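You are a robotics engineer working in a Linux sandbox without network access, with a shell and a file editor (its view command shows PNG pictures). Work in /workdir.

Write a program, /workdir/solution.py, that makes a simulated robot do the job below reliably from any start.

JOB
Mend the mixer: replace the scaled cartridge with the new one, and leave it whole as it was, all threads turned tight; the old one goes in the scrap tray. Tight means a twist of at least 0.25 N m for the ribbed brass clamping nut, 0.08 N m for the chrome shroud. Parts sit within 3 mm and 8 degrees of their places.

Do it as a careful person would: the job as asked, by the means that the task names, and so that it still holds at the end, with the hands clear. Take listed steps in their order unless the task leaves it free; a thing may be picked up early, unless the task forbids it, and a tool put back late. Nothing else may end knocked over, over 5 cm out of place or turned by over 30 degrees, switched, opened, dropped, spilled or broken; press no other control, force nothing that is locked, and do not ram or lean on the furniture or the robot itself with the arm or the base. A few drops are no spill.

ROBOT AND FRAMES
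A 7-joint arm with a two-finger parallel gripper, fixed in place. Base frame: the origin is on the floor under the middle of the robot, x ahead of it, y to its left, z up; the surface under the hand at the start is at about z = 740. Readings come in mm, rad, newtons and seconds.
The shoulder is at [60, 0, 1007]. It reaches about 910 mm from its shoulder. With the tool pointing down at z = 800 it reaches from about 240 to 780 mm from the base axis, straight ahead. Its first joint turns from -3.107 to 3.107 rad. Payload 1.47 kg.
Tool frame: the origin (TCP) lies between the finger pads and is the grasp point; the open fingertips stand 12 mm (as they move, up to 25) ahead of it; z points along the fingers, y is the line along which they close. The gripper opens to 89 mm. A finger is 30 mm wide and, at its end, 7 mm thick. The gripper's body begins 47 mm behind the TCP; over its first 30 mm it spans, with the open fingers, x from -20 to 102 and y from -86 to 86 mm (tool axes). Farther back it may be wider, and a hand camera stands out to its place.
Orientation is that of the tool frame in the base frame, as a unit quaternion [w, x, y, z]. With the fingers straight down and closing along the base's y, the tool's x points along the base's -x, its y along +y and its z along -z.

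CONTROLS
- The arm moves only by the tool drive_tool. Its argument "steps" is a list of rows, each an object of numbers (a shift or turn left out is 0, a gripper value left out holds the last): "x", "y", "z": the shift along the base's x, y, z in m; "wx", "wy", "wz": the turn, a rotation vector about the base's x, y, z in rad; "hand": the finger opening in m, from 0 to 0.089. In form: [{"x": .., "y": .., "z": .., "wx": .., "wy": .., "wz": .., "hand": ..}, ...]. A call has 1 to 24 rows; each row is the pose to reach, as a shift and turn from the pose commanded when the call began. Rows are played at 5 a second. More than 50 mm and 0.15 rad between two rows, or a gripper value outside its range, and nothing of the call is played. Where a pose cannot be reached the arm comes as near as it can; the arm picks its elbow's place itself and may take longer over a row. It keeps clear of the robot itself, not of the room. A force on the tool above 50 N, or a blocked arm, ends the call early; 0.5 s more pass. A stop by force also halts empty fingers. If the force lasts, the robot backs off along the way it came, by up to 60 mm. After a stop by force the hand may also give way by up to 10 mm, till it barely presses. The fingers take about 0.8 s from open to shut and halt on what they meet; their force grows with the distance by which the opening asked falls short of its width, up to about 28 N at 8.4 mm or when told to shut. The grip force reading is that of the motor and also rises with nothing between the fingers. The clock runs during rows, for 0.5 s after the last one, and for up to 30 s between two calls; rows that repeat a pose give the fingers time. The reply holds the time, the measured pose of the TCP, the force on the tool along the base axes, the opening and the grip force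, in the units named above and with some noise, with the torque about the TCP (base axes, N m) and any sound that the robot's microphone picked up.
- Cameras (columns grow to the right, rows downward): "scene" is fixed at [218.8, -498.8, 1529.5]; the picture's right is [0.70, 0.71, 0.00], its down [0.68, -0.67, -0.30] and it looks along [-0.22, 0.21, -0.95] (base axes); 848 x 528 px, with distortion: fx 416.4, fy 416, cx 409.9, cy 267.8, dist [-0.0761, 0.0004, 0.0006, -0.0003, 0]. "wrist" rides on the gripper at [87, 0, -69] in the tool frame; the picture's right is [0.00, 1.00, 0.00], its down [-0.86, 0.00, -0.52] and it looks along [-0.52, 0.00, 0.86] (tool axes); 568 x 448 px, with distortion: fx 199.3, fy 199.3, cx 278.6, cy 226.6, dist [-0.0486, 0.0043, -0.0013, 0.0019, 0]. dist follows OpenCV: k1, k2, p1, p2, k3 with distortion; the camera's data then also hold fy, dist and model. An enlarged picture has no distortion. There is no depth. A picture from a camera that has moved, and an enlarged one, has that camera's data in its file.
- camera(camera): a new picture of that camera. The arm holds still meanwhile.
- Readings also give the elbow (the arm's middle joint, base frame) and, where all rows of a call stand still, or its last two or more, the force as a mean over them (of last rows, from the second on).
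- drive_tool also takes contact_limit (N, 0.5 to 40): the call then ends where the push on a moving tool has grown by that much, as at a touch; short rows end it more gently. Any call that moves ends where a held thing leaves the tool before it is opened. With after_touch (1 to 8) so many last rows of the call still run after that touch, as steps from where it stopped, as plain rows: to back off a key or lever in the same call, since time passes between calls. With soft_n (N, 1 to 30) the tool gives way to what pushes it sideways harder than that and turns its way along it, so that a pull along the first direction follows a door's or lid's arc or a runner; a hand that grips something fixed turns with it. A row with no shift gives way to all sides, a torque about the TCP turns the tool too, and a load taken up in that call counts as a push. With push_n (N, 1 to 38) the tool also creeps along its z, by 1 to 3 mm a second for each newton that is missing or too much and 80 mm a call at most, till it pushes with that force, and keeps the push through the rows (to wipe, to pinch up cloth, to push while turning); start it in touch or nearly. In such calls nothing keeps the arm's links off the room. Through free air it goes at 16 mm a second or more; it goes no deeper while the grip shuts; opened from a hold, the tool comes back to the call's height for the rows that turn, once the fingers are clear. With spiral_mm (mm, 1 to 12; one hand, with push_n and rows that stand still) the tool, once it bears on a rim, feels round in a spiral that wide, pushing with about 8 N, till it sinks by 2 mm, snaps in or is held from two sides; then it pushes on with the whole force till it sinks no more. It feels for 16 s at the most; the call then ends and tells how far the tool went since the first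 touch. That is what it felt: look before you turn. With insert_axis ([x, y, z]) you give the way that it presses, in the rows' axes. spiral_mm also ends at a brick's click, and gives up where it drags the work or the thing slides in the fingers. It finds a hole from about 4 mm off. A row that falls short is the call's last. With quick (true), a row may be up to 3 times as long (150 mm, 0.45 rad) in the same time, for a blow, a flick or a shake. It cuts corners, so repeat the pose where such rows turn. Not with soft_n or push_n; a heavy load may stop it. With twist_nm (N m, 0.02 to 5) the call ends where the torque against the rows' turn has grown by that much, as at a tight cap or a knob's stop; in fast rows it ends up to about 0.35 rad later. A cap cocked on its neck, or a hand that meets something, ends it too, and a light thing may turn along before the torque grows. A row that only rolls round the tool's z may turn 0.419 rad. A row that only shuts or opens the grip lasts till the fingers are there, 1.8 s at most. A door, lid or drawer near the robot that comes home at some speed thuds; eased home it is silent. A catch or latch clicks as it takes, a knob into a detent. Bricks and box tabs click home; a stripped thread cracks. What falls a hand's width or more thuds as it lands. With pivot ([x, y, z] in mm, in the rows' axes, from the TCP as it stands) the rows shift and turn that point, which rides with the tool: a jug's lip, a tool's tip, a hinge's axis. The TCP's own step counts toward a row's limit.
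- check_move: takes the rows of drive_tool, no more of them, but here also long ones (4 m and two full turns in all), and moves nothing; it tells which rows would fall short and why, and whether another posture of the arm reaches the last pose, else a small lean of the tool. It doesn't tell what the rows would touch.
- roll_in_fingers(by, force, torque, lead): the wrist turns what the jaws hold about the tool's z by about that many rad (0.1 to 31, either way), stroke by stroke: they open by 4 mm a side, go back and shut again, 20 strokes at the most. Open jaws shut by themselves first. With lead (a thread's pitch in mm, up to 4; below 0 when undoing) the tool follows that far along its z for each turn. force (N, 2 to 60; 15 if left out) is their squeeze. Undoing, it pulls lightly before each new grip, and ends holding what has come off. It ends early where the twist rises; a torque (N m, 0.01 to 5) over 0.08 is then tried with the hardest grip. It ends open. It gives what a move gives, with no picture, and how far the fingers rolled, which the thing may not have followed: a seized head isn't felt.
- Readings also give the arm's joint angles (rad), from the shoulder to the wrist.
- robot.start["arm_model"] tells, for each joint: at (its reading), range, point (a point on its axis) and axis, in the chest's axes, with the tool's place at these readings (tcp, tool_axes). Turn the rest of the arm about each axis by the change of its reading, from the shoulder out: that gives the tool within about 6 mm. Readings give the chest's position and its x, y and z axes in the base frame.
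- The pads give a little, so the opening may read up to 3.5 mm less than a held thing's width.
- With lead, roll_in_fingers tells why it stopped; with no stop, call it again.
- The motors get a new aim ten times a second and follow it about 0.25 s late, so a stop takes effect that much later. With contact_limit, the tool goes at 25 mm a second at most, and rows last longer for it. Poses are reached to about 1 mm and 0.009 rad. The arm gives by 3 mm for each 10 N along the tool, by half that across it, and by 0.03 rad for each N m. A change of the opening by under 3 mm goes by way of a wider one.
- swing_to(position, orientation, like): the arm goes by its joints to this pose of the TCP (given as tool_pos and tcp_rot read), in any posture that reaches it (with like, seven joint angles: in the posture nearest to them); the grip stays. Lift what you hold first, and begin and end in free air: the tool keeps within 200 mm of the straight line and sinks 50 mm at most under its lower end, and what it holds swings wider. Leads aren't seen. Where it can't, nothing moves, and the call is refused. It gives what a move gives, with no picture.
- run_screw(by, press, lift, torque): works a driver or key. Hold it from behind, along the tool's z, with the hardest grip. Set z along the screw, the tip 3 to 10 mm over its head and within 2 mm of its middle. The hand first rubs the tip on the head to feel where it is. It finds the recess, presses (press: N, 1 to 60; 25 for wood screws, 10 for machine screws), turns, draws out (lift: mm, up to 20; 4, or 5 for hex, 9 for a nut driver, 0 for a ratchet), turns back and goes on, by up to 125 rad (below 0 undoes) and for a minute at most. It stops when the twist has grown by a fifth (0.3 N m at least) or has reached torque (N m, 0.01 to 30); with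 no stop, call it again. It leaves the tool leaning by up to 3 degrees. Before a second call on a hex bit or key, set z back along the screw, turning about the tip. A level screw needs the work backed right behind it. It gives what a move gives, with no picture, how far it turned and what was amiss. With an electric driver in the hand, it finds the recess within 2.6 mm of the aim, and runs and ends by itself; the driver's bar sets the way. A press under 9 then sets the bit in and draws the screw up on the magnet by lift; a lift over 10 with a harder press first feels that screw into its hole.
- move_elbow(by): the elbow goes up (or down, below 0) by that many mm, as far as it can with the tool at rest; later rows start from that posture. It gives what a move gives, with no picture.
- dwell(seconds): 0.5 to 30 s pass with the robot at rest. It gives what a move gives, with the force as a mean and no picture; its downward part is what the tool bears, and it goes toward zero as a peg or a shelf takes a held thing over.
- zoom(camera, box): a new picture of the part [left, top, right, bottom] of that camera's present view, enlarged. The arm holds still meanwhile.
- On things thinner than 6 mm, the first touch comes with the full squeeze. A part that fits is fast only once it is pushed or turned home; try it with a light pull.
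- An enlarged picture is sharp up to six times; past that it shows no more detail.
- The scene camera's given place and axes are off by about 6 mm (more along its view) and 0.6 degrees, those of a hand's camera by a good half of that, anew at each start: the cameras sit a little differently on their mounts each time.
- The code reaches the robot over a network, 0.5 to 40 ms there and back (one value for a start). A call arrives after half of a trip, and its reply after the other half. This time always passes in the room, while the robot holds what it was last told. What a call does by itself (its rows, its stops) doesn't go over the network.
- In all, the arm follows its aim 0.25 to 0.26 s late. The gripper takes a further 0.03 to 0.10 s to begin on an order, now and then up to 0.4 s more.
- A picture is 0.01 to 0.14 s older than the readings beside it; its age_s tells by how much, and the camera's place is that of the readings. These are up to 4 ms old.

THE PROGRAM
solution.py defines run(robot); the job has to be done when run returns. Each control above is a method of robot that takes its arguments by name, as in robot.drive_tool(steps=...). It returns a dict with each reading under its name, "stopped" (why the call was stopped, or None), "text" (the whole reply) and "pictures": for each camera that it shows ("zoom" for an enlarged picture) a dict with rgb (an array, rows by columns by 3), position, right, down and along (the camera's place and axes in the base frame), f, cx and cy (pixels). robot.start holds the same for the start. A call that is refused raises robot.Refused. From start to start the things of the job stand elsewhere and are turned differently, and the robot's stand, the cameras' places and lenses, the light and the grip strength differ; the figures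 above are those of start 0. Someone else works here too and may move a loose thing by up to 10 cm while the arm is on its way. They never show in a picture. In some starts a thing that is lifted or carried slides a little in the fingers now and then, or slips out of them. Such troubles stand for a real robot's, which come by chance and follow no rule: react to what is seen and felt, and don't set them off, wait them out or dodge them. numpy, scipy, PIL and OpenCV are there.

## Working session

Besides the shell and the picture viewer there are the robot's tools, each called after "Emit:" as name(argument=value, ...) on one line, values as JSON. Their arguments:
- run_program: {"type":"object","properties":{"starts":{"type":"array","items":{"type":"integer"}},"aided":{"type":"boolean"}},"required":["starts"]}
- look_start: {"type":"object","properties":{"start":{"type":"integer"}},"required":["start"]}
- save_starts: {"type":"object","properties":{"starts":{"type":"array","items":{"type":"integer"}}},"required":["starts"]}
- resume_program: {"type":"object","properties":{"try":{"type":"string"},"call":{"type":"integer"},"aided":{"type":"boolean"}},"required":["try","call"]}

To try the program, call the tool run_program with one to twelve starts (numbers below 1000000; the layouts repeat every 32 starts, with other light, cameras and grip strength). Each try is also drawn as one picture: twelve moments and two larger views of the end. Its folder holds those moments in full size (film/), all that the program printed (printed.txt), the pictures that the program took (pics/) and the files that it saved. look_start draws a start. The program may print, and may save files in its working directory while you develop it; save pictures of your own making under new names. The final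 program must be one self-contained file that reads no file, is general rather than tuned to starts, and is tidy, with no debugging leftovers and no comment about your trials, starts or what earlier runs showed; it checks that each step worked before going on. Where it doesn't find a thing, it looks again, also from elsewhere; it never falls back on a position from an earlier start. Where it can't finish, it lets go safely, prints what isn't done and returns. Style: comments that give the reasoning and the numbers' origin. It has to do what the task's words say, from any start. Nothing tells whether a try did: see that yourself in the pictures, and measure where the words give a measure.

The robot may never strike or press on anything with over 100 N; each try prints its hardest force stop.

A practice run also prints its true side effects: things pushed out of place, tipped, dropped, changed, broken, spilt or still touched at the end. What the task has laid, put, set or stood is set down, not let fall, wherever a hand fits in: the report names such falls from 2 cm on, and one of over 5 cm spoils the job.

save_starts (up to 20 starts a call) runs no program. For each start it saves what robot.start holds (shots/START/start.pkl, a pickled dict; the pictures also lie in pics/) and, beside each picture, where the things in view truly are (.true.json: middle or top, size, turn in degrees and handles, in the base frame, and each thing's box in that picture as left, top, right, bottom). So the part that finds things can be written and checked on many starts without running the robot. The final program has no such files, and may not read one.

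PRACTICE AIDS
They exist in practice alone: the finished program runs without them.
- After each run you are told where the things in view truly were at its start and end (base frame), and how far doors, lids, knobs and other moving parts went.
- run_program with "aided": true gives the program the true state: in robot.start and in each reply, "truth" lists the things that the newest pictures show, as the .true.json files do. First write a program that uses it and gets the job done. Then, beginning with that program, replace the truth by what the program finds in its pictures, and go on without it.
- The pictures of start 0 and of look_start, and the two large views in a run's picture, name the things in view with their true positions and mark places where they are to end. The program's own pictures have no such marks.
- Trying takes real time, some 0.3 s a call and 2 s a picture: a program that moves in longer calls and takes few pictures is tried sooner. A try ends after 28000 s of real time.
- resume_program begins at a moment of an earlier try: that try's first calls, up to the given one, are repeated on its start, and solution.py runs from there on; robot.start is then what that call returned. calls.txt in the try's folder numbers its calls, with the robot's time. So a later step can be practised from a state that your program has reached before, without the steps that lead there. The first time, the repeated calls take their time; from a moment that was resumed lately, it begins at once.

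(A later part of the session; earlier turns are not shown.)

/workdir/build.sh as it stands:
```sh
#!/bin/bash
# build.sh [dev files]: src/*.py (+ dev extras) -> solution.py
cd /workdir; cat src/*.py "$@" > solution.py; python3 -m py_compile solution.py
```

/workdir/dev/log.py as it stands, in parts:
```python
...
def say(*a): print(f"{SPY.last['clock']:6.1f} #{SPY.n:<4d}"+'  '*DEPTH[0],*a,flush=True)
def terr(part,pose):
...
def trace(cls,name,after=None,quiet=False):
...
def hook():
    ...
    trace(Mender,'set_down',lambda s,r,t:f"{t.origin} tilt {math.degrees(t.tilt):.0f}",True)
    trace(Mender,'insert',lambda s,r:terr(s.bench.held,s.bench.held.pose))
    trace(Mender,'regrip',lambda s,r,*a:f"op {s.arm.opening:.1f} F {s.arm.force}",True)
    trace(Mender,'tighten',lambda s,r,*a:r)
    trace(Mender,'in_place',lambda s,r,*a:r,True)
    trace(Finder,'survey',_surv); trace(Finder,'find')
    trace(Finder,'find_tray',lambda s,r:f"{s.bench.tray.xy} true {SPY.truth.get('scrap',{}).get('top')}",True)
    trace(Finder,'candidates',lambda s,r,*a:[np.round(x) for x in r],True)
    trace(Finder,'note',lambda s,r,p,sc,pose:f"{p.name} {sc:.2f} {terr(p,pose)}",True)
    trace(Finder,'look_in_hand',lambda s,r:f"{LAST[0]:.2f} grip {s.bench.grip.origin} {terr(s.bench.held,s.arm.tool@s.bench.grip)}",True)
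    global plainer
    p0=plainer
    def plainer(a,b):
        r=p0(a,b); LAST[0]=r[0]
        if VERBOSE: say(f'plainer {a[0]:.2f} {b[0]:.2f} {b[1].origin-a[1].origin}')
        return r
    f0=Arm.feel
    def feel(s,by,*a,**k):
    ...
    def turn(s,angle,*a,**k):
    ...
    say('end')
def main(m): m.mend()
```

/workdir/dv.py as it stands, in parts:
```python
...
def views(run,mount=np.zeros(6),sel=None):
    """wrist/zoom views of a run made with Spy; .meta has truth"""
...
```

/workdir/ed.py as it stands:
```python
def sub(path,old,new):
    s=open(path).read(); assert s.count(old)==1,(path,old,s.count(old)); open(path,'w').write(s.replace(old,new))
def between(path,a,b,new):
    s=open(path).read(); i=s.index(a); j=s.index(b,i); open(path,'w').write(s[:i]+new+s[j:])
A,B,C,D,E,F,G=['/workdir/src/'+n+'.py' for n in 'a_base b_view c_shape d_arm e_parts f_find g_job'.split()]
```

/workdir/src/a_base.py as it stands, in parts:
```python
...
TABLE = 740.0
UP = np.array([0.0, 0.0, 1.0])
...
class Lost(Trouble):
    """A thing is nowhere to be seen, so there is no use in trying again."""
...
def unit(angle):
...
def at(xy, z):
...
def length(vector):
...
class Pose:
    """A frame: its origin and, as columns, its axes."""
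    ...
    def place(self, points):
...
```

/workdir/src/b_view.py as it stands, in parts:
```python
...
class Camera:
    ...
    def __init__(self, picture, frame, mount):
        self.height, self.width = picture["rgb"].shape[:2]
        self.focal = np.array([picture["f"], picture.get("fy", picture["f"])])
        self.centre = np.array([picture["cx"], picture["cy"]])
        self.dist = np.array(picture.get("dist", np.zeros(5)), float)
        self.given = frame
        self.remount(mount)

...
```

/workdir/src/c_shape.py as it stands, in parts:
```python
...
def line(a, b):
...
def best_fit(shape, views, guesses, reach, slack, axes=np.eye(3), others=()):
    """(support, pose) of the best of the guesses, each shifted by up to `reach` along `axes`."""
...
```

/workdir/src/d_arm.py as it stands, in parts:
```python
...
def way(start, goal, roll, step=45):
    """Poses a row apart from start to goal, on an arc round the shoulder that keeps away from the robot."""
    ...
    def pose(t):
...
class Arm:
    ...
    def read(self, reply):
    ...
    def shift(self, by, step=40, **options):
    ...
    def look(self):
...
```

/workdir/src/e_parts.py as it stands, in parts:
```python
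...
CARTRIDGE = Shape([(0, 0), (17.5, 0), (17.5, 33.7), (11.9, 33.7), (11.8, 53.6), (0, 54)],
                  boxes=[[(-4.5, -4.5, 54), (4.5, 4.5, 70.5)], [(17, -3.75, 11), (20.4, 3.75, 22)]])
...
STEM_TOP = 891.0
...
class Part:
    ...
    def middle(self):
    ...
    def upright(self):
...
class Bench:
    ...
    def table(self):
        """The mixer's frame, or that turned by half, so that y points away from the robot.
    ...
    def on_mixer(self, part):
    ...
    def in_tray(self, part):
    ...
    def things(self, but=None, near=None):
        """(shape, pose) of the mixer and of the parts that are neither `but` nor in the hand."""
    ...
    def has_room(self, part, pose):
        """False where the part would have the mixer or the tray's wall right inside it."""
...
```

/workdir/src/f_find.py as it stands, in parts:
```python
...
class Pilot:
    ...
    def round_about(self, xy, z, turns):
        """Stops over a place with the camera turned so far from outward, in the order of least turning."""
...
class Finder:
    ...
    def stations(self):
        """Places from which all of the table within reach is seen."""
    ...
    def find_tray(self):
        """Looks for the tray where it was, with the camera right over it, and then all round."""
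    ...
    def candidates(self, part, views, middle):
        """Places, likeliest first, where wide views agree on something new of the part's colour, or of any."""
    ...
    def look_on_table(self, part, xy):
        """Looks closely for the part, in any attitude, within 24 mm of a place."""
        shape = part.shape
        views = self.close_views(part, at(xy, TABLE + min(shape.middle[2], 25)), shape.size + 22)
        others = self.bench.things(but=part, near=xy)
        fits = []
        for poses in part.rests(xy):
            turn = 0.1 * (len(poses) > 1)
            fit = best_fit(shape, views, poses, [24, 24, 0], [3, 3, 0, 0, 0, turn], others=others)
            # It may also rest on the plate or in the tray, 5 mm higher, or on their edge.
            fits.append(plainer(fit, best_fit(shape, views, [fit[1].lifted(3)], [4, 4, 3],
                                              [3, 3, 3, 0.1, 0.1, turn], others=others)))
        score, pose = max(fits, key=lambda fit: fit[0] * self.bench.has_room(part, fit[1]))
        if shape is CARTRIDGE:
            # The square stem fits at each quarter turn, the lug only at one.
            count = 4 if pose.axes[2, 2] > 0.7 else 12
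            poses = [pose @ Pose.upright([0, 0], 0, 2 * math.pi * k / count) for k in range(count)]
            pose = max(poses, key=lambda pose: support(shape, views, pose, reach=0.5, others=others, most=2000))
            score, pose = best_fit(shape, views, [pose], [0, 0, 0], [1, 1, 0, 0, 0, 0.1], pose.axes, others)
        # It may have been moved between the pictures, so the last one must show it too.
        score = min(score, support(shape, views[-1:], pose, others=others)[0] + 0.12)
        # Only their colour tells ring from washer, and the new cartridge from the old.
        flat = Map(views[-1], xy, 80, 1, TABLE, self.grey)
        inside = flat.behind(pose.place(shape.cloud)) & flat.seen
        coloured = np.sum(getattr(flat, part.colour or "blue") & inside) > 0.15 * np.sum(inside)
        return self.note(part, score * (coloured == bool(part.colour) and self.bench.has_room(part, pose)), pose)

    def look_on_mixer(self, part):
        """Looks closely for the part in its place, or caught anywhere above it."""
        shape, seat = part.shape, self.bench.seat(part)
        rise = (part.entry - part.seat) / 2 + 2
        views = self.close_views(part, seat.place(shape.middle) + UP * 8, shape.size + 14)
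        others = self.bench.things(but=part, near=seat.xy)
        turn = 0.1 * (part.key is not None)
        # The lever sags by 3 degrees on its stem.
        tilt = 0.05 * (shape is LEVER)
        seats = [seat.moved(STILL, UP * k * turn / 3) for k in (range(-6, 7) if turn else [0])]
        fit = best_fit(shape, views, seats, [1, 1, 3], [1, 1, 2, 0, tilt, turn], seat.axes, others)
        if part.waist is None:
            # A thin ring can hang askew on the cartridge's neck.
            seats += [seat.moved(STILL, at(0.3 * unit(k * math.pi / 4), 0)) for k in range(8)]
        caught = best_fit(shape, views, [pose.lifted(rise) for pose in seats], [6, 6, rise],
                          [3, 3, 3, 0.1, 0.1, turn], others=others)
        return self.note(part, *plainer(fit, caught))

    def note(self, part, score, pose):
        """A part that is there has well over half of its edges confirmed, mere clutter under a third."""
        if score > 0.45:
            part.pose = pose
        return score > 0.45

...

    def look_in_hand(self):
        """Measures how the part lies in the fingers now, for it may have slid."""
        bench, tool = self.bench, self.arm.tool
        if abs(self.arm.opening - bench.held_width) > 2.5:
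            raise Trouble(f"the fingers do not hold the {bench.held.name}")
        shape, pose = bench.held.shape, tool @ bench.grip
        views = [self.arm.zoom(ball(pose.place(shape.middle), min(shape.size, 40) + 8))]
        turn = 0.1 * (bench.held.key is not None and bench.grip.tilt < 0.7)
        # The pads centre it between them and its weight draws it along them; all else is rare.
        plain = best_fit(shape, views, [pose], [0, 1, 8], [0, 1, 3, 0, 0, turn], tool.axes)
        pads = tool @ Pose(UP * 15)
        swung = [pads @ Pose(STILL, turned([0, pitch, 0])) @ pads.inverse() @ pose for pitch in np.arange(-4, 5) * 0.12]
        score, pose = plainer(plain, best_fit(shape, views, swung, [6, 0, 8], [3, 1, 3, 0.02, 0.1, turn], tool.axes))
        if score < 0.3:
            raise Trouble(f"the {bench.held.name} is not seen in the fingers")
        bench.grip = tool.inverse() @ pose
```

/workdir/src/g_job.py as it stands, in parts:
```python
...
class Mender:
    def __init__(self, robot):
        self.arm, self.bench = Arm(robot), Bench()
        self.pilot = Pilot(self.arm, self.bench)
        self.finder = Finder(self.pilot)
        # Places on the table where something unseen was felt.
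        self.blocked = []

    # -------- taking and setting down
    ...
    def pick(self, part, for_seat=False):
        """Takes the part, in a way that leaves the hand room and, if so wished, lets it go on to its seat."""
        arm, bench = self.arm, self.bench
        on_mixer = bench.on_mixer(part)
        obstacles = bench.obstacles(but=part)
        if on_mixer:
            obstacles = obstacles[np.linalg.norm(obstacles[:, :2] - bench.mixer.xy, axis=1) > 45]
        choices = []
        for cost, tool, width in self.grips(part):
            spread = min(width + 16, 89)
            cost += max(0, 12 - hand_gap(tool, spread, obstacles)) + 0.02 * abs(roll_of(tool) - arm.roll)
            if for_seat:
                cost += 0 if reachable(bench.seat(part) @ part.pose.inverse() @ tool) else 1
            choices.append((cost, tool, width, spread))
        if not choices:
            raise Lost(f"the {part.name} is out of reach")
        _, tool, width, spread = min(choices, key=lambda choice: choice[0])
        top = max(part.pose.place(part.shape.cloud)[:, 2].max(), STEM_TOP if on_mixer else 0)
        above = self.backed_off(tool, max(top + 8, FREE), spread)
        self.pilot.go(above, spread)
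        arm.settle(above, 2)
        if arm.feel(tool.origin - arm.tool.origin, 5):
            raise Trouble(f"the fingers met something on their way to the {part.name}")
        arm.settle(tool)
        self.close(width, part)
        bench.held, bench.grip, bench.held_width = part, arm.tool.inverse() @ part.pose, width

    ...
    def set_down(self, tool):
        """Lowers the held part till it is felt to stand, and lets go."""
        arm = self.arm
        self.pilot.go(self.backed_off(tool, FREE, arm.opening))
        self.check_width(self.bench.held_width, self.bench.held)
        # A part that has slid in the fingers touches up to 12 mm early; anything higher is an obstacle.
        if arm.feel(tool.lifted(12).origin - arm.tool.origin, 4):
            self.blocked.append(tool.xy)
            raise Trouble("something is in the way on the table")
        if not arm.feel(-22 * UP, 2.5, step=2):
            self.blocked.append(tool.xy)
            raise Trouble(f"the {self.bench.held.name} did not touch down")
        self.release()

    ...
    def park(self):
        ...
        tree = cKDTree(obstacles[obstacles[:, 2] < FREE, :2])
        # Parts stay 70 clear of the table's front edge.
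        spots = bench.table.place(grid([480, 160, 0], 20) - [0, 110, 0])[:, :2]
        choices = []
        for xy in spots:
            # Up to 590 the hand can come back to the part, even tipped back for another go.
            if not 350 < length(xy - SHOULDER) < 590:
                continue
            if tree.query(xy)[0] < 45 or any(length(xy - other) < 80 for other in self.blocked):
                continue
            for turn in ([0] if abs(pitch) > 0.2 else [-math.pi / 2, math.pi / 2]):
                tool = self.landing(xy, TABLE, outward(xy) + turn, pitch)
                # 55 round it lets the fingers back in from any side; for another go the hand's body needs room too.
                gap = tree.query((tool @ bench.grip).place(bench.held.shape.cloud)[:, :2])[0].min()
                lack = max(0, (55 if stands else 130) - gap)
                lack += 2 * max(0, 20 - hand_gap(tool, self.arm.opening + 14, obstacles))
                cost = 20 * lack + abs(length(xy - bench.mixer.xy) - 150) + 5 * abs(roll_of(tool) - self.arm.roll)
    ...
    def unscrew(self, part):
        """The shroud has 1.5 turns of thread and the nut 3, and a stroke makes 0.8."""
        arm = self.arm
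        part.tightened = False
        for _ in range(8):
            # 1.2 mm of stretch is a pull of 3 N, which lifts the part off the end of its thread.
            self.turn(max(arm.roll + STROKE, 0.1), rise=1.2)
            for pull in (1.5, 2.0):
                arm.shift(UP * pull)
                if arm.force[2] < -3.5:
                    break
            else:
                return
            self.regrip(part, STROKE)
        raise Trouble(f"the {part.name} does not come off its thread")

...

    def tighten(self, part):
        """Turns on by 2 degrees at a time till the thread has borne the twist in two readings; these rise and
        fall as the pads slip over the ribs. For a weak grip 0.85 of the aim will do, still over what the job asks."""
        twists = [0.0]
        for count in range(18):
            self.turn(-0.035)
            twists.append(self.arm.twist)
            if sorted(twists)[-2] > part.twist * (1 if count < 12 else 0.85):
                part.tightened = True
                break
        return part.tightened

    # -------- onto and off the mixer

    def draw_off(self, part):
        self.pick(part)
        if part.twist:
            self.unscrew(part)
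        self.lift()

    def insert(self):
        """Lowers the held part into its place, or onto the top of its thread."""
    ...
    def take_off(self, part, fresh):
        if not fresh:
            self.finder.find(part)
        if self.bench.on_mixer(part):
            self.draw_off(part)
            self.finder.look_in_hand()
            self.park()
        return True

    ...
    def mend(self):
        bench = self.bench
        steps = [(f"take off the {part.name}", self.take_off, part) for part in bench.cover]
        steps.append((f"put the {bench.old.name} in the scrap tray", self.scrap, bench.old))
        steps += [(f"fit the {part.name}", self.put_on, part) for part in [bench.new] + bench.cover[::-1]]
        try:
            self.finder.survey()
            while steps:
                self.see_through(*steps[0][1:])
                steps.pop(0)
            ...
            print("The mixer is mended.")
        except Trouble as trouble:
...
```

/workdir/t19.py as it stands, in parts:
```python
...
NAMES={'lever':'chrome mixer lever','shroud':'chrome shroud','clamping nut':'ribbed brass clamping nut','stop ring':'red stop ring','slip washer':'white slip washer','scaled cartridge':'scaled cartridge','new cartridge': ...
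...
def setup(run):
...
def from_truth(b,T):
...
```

```bash
cd /workdir && cat > t37.py <<'EOF'
from t19 import *
run=sys.argv[1]
b,f,mount=setup(run); V=views(run,mount,sel=lambda i,fn,m:'zoom' in fn and m['tag'].startswith('find '))
print(mount[:3],np.degrees(mount[3:]))
G=[]
for v in V:
    q=next(p for p in b.parts if p.name==v.meta['tag'][5:]); n=3 if q.shape is CARTRIDGE else 2
    if G and G[-1][0] is q and len(G[-1][1])<n: G[-1][1].append(v)
    else: G.append((q,[v]))
for q,W in G:
    T=W[-1].truth; t=T[NAMES[q.name]]
    if t['tilt']>5: continue
    from_truth(b,T)
    if q.shape is CARTRIDGE:
        yaw=math.radians(t['yaw']-90); q.pose=Pose.upright(np.array(t['centre'][:2])-1.5*unit(yaw),t['foot_top_z'][0],yaw)
    z=q.seat if q.pose.z>800 else 744 if q is b.old else 740
    g=Pose.upright(q.pose.xy,z,q.pose.yaw); oth=b.things(but=q,near=g.xy); turn=0.1*(q.key is not None)
    F=[best_fit(q.shape,[v],[g],[2,2,0],[3,3,0,0,0,turn],others=oth) for v in W]
    # common offset in the tool frame
    Amat=np.vstack([np.hstack([np.eye(2),v.tool.axes[:2,:2]]) for v in W]); y=np.concatenate([p.xy for s,p in F]); x=np.linalg.lstsq(Amat,y,rcond=None)[0]
    print(f'{q.name:17s} z {z}',np.array([s for s,p in F]),'tool-frame offset',x[2:],'pos err',x[:2]-g.xy)
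EOF
python3 t37.py 025_start4;python3 t37.py 025_start7
```

```text
[-2.08  0.63 -3.86] [0.13 0.08 0.21]
scaled cartridge  z 744 [0.72 0.8  0.83] tool-frame offset [-0.49  0.2 ] pos err [-0.41 -0.11]
new cartridge     z 740 [0.83 0.85 0.81] tool-frame offset [-0.4   0.12] pos err [0.03 0.54]
new cartridge     z 820 [0.73 0.8  0.79] tool-frame offset [-0.66  0.23] pos err [-0.34  0.62]
slip washer       z 740 [0.98 0.96] tool-frame offset [-0.43  0.22] pos err [ 0.21 -0.1 ]
slip washer       z 854 [0.83 0.87] tool-frame offset [-0.21  0.19] pos err [-0.27  0.05]
clamping nut      z 740 [0.86 0.87] tool-frame offset [-0.48  0.29] pos err [-0.21  0.48]
clamping nut      z 830 [0.79 0.8 ] tool-frame offset [-0.54  0.15] pos err [0.08 0.03]
stop ring         z 740 [0.92 0.92] tool-frame offset [-0.63  0.32] pos err [-0.11  0.28]
stop ring         z 863 [0.78 0.78] tool-frame offset [-0.44  0.11] pos err [-0.28  0.03]
shroud            z 740 [0.76 0.81] tool-frame offset [-0.95  0.12] pos err [-0.25  0.27]
shroud            z 820.5 [0.69 0.66] tool-frame offset [-0.56  0.34] pos err [-0.03  0.12]
lever             z 740 [0.58 0.65] tool-frame offset [-0.09  1.11] pos err [ 0.61 -0.52]
lever             z 740 [0.56 0.79] tool-frame offset [ 0.36 -0.04] pos err [ 0.33 -0.3 ]
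lever             z 875 [0.64 0.62] tool-frame offset [ 0.17 -0.22] pos err [-0.85 -0.63]
[-2.84 -1.    0.44] [ 0.02  0.21 -0.  ]
scaled cartridge  z 744 [0.69 0.74 0.62] tool-frame offset [-0.29  0.11] pos err [-0.28  0.44]
new cartridge     z 740 [0.78 0.78 0.75] tool-frame offset [-0.26  0.05] pos err [-0.4  -0.11]
new cartridge     z 820 [0.78 0.76 0.71] tool-frame offset [-0.54  0.22] pos err [-0.24 -0.45]
slip washer       z 740 [0.98 0.92] tool-frame offset [-0.14  0.32] pos err [-0.15 -0.23]
slip washer       z 854 [0.87 0.79] tool-frame offset [0.14 0.12] pos err [-0.23 -0.16]
clamping nut      z 740 [0.85 0.85] tool-frame offset [-0.4   0.02] pos err [ 0.09 -0.13]
clamping nut      z 830 [0.81 0.75] tool-frame offset [-0.49  0.16] pos err [-0.09 -0.17]
stop ring         z 740 [0.9  0.91] tool-frame offset [-0.42  0.22] pos err [-0.61 -0.56]
stop ring         z 863 [0.83 0.78] tool-frame offset [0.04 0.38] pos err [-0.21  0.36]
shroud            z 740 [0.72 0.81] tool-frame offset [-0.38  0.21] pos err [0.15 0.53]
shroud            z 820.5 [0.67 0.71] tool-frame offset [-0.23  0.1 ] pos err [0.13 0.11]
lever             z 740 [0.65 0.66] tool-frame offset [ 0.55 -0.16] pos err [0.23 0.01]
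lever             z 875 [0.63 0.63] tool-frame offset [-0.41  0.05] pos err [ 0.01 -0.06]
```

```bash
cd /workdir && cat > t38.py <<'EOF'
from t19 import *
import dv
def offsets(run):
    b,f,mount=setup(run); V=views(run,mount,sel=lambda i,fn,m:'zoom' in fn and m['tag'].startswith('find '))
    G=[];out={}
    for v in V:
        q=next(p for p in b.parts if p.name==v.meta['tag'][5:]); n=3 if q.shape is CARTRIDGE else 2
        if G and G[-1][0] is q and len(G[-1][1])<n: G[-1][1].append(v)
        else: G.append((q,[v]))
    for q,W in G:
        T=W[-1].truth; t=T[NAMES[q.name]]
        if t['tilt']>5 or q is b.lever or q is b.old: continue
        from_truth(b,T)
        if q.shape is CARTRIDGE:
            yaw=math.radians(t['yaw']-90); q.pose=Pose.upright(np.array(t['centre'][:2])-1.5*unit(yaw),t['foot_top_z'][0],yaw)
        z=q.seat if q.pose.z>800 else 740
        if abs(z-q.pose.z)>2: continue
        g=Pose.upright(q.pose.xy,z,q.pose.yaw); oth=b.things(but=q,near=g.xy); turn=0.1*(q.key is not None)
        F=[best_fit(q.shape,[v],[g],[2,2,0],[3,3,0,0,0,turn],others=oth) for v in W]
        Amat=np.vstack([np.hstack([np.eye(2),v.tool.axes[:2,:2]]) for v in W]); y=np.concatenate([p.xy for s,p in F]); x=np.linalg.lstsq(Amat,y,rcond=None)[0]
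        if length(x[2:])<3: out[q.name,z]=[*x[2:],np.mean([s for s,p in F])]
    return out
R={r:offsets(r) for r in ['021_start3','022_start26','025_start4','025_start7','025_start10','025_start23']}
for r,o in R.items(): print(r,np.mean(list(o.values()),0))
for k in R['025_start7']: print(k,np.mean([o[k] for o in R.values() if k in o],0))
EOF
python3 t38.py; python3 - <<'EOF'
from ed import *
sub(B,'''        self.centre = np.array([picture["cx"], picture["cy"]])
''','''        # The centre is given from the first pixel's corner; here pixels count from its middle.
        self.centre = np.array([picture["cx"], picture["cy"]]) - 0.5
''')
EOF
echo; python3 t38.py
```

```text
021_start3 [ 0.08 -0.02  0.8 ]
022_start26 [-0.12  0.13  0.8 ]
025_start4 [-0.53  0.21  0.82]
025_start7 [-0.27  0.18  0.81]
025_start10 [-0.12  0.16  0.82]
025_start23 [-0.14  0.11  0.81]
('new cartridge', 740) [-0.22  0.09  0.8 ]
('new cartridge', 820) [-0.31  0.15  0.76]
('slip washer', 740) [0.   0.08 0.96]
('slip washer', 854) [0.1  0.13 0.85]
('clamping nut', 740) [-0.18  0.04  0.83]
('clamping nut', 830) [-0.27  0.22  0.78]
('stop ring', 740) [-0.36  0.19  0.9 ]
('stop ring', 863) [0.01 0.17 0.78]
('shroud', 740) [-0.37  0.13  0.77]
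('shroud', 820.5) [-0.21  0.1   0.69]

021_start3 [ 0.2  -0.17  0.8 ]
022_start26 [ 0.04 -0.02  0.8 ]
025_start4 [-0.36  0.04  0.82]
025_start7 [-0.12  0.04  0.81]
025_start10 [ 0.03 -0.    0.82]
025_start23 [ 0.01 -0.04  0.81]
('new cartridge', 740) [-0.11 -0.03  0.8 ]
('new cartridge', 820) [-0.19  0.01  0.75]
('slip washer', 740) [ 0.15 -0.08  0.96]
('slip washer', 854) [ 0.28 -0.06  0.85]
('clamping nut', 740) [-0.05 -0.09  0.83]
('clamping nut', 830) [-0.08  0.08  0.79]
('stop ring', 740) [-0.2   0.04  0.89]
('stop ring', 863) [ 0.2  -0.03  0.77]
('shroud', 740) [-0.25 -0.01  0.77]
('shroud', 820.5) [-0.05 -0.11  0.68]
```

```bash
cd /workdir
cat > /tmp/e5.py <<'EOF'
import sys; sys.path.insert(0,'/workdir')
from ed import *
sub(F,'''        """Looks closely for the part, in any attitude, within 24 mm of a place."""''','''        """(support, pose) from a close look for the part, in any attitude, within 24 mm of a place."""''')
sub(F,"return self.note(part, score * (coloured == bool(part.colour) and self.bench.has_room(part, pose)), pose)","return score * (coloured == bool(part.colour) and self.bench.has_room(part, pose)), pose")
sub(F,'''        """Looks closely for the part in its place, or caught anywhere above it."""''','''        """(support, pose) from a close look for the part in its place, or caught anywhere above it."""''')
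sub(F,"return self.note(part, *plainer(fit, caught))","return plainer(fit, caught)")
between(F,'    def note(self','    def look_in_hand','''    def looks(self, part):
        """Close looks for the part: where it was last, then round that place, then all over the table."""
        bench = self.bench
        last = part.middle if part.pose else at(bench.mixer.xy, TABLE)
        if bench.on_mixer(part) and part.pose.z < STEM_TOP:
            yield self.look_on_mixer(part)
        if part.pose and last[2] < 815:
            yield self.look_on_table(part, last[:2])
        tried = []
        for count, station in enumerate([last[:2]] + self.stations()):
            views = [self.arm.look() for _ in self.pilot.round_about(station, 980, (-2.0, 0.0, 2.0))]
            for xy in self.candidates(part, views, station)[:2]:
                # It may still have been rolling at the first look, so a place gets two.
                if sum(length(xy - other) < 20 for other in tried) < 2:
                    tried.append(xy)
                    yield self.look_on_table(part, xy)
            if count == 0 and last[2] > 815 and length(last[:2] - bench.mixer.xy) < 60:
                yield self.look_on_mixer(part)
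            if count == 0 and length(last[:2] - bench.tray.xy) < 120:
                yield self.look_on_table(part, bench.tray.xy)

    def find(self, part):
        """A part that is there has 0.6 of its edges confirmed or more, other things up to 0.45.
        Anything between counts where the part was expected, or when no look finds better."""
        best = 0.0, None
        for score, pose in self.looks(part):
            if part.pose and length(pose.origin - part.pose.origin) < 4:
                score += 0.1
            best = max(best, (score, pose), key=lambda fit: fit[0])
            if score > 0.54:
                break
        part.pose = best[1] if best[0] > 0.45 else None
        if part.pose is None:
            raise Lost(f"the {part.name} was not found")

''')
sub(G,'''            for pull in (1.5, 2.0):
                arm.shift(UP * pull)
                if arm.force[2] < -3.5:
                    break
            else:
                return
''','''            if not arm.feel(8 * UP, 4, step=1):
                return
''')
between(G,'    def tighten(self','    # -------- onto and off','''    def tighten(self, part):
        """Turns on by 2 degrees at a time till the thread has borne the twist in two readings, or half as much
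        again in one: they rise and fall as the pads slip over the ribs. For a weak grip 0.85 of the aim will do,
        which is still over what the job asks."""
        twists = [0.0]
        for count in range(18):
            self.turn(-0.035)
            twists = sorted(twists + [self.arm.twist])
            if max(twists[-2], twists[-1] / 1.5) > part.twist * (1 if count < 12 else 0.85):
                part.tightened = True
                break
        return part.tightened

''')
sub(G,'''        if not fresh:
            self.finder.find(part)
            if bench.in_tray(part):
                return True
''','''        if not (fresh and bench.on_mixer(part)):
            self.finder.find(part)
            self.finder.find_tray()
            if bench.in_tray(part):
                return True
''')
sub(G,'''        steps += [(f"fit the {part.name}", self.put_on, part) for part in [bench.new] + bench.cover[::-1]]
''','''        steps += [(f"fit the {part.name}", self.put_on, part) for part in [bench.new] + bench.cover[::-1]]
        steps.append((f"check that the {bench.old.name} is in the tray", self.scrap, bench.old))
''')
sub(G,'''        # Places on the table where something unseen was felt.
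        self.blocked = []
''','''        # Tool poses that could not be reached, for something unseen was in the way.
        self.blocked = []
''')
s=open(G).read().replace('self.blocked.append(tool.xy)','self.blocked.append(tool)').replace('any(length(xy - other) < 80 for other in self.blocked)','any(length(xy - other.xy) < 80 for other in self.blocked)'); open(G,'w').write(s)
sub(G,'''            if for_seat:
''','''            # Where the fingers have met something before, they had better close along another line.
            cost += sum(2 * (tool.axes[:, 1] @ other.axes[:, 1]) ** 2
                        for other in self.blocked if length(tool.origin - other.origin) < 15)
            if for_seat:
''')
sub(G,'''        if arm.feel(tool.origin - arm.tool.origin, 5):
            raise''','''        if arm.feel(tool.origin - arm.tool.origin, 5):
            self.blocked.append(tool)
            raise''')
sub('/workdir/dev/log.py',"""    trace(Finder,'note',lambda s,r,p,sc,pose:f"{p.name} {sc:.2f} {terr(p,pose)}",True)
""","""    for n in 'look_on_table','look_on_mixer': trace(Finder,n,lambda s,r,p,*a:f"{p.name} {r[0]:.2f} {terr(p,r[1])}",True)
""")
sub('/workdir/dev/drop.py',"""    m.mend()
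""","""    st=Mender.see_through
    def see(s,step,part):
        try: st(s,step,part)
        except Trouble as t:
            say('GAVE UP',part.name,t)
            if part in (s.bench.old,s.bench.new): raise
    Mender.see_through=see
    m.mend()
""")
EOF
python3 /tmp/e5.py; grep -n "bench.tray" src/f_find.py; sed -i "s/^DROPS=.*/DROPS={'lever':1,'clamping nut':1,'shroud':1,'new cartridge':1}/" dev/drop.py; ./build.sh dev/rec.py dev/log.py dev/drop.py
```

```text
172:            self.bench.tray = found[0][1]
185:        last = [] if self.bench.tray is None else [self.bench.tray.xy]
202:        if bench.tray and part.colour in (None, "red"):
203:            taken |= flat.red & flat.behind(bench.tray.place(grid([1, 1, 1], 1) * [*(TRAY + 8), 18] + UP * 18))
293:            if count == 0 and length(last[:2] - bench.tray.xy) < 120:
294:                yield self.look_on_table(part, bench.tray.xy)
```

```bash
cd /workdir && cat build.sh && wc -l src/*.py dev/*.py && ls runs | tail
```

```text
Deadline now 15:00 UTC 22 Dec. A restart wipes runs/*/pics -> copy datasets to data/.
Rivets fitted: (63,33) z 746.55, residual 0.06mm, but plate pose differs 1-2mm/0.3deg from truth at random per start (cause not known yet).
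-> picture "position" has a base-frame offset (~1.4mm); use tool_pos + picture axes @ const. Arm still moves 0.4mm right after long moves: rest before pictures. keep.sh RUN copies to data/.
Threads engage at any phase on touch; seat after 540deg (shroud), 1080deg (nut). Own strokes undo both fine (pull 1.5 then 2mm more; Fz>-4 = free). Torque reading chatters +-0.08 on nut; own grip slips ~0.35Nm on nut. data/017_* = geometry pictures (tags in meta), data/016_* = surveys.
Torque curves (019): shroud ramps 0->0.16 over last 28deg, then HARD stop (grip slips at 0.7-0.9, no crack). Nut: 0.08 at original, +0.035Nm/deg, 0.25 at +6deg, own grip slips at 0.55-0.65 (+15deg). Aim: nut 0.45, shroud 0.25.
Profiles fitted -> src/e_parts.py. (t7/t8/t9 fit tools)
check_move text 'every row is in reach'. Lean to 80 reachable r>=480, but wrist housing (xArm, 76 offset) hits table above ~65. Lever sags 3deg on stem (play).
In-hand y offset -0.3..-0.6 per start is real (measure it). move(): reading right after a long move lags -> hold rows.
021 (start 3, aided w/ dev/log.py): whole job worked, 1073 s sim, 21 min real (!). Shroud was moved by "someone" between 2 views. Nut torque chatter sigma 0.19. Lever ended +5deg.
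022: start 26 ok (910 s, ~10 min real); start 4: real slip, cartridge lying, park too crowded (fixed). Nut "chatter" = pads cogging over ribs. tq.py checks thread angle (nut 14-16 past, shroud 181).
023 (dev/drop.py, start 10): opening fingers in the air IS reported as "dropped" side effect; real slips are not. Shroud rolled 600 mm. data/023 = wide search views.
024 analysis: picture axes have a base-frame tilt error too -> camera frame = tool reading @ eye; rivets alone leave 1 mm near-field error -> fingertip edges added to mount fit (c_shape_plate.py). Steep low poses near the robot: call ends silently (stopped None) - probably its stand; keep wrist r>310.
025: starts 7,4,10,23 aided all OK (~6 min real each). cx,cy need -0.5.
#!/bin/bash
# build.sh [dev files]: src/*.py (+ dev extras) -> solution.py
cd /workdir; cat src/*.py "$@" > solution.py; python3 -m py_compile solution.py
   97 src/a_base.py
  164 src/b_view.py
  191 src/c_shape.py
   73 src/c_shape_plate.py
  163 src/d_arm.py
  166 src/e_parts.py
  327 src/f_find.py
  402 src/g_job.py
   26 dev/drop.py
   16 dev/e_chk.py
   89 dev/e_geom.py
   17 dev/e_survey.py
   91 dev/e_tq.py
   71 dev/log.py
   16 dev/rec.py
 1909 total
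020_start3
021_start3
022_start26
022_start4
023_start10
024_start7
025_start10
025_start23
025_start4
025_start7
```

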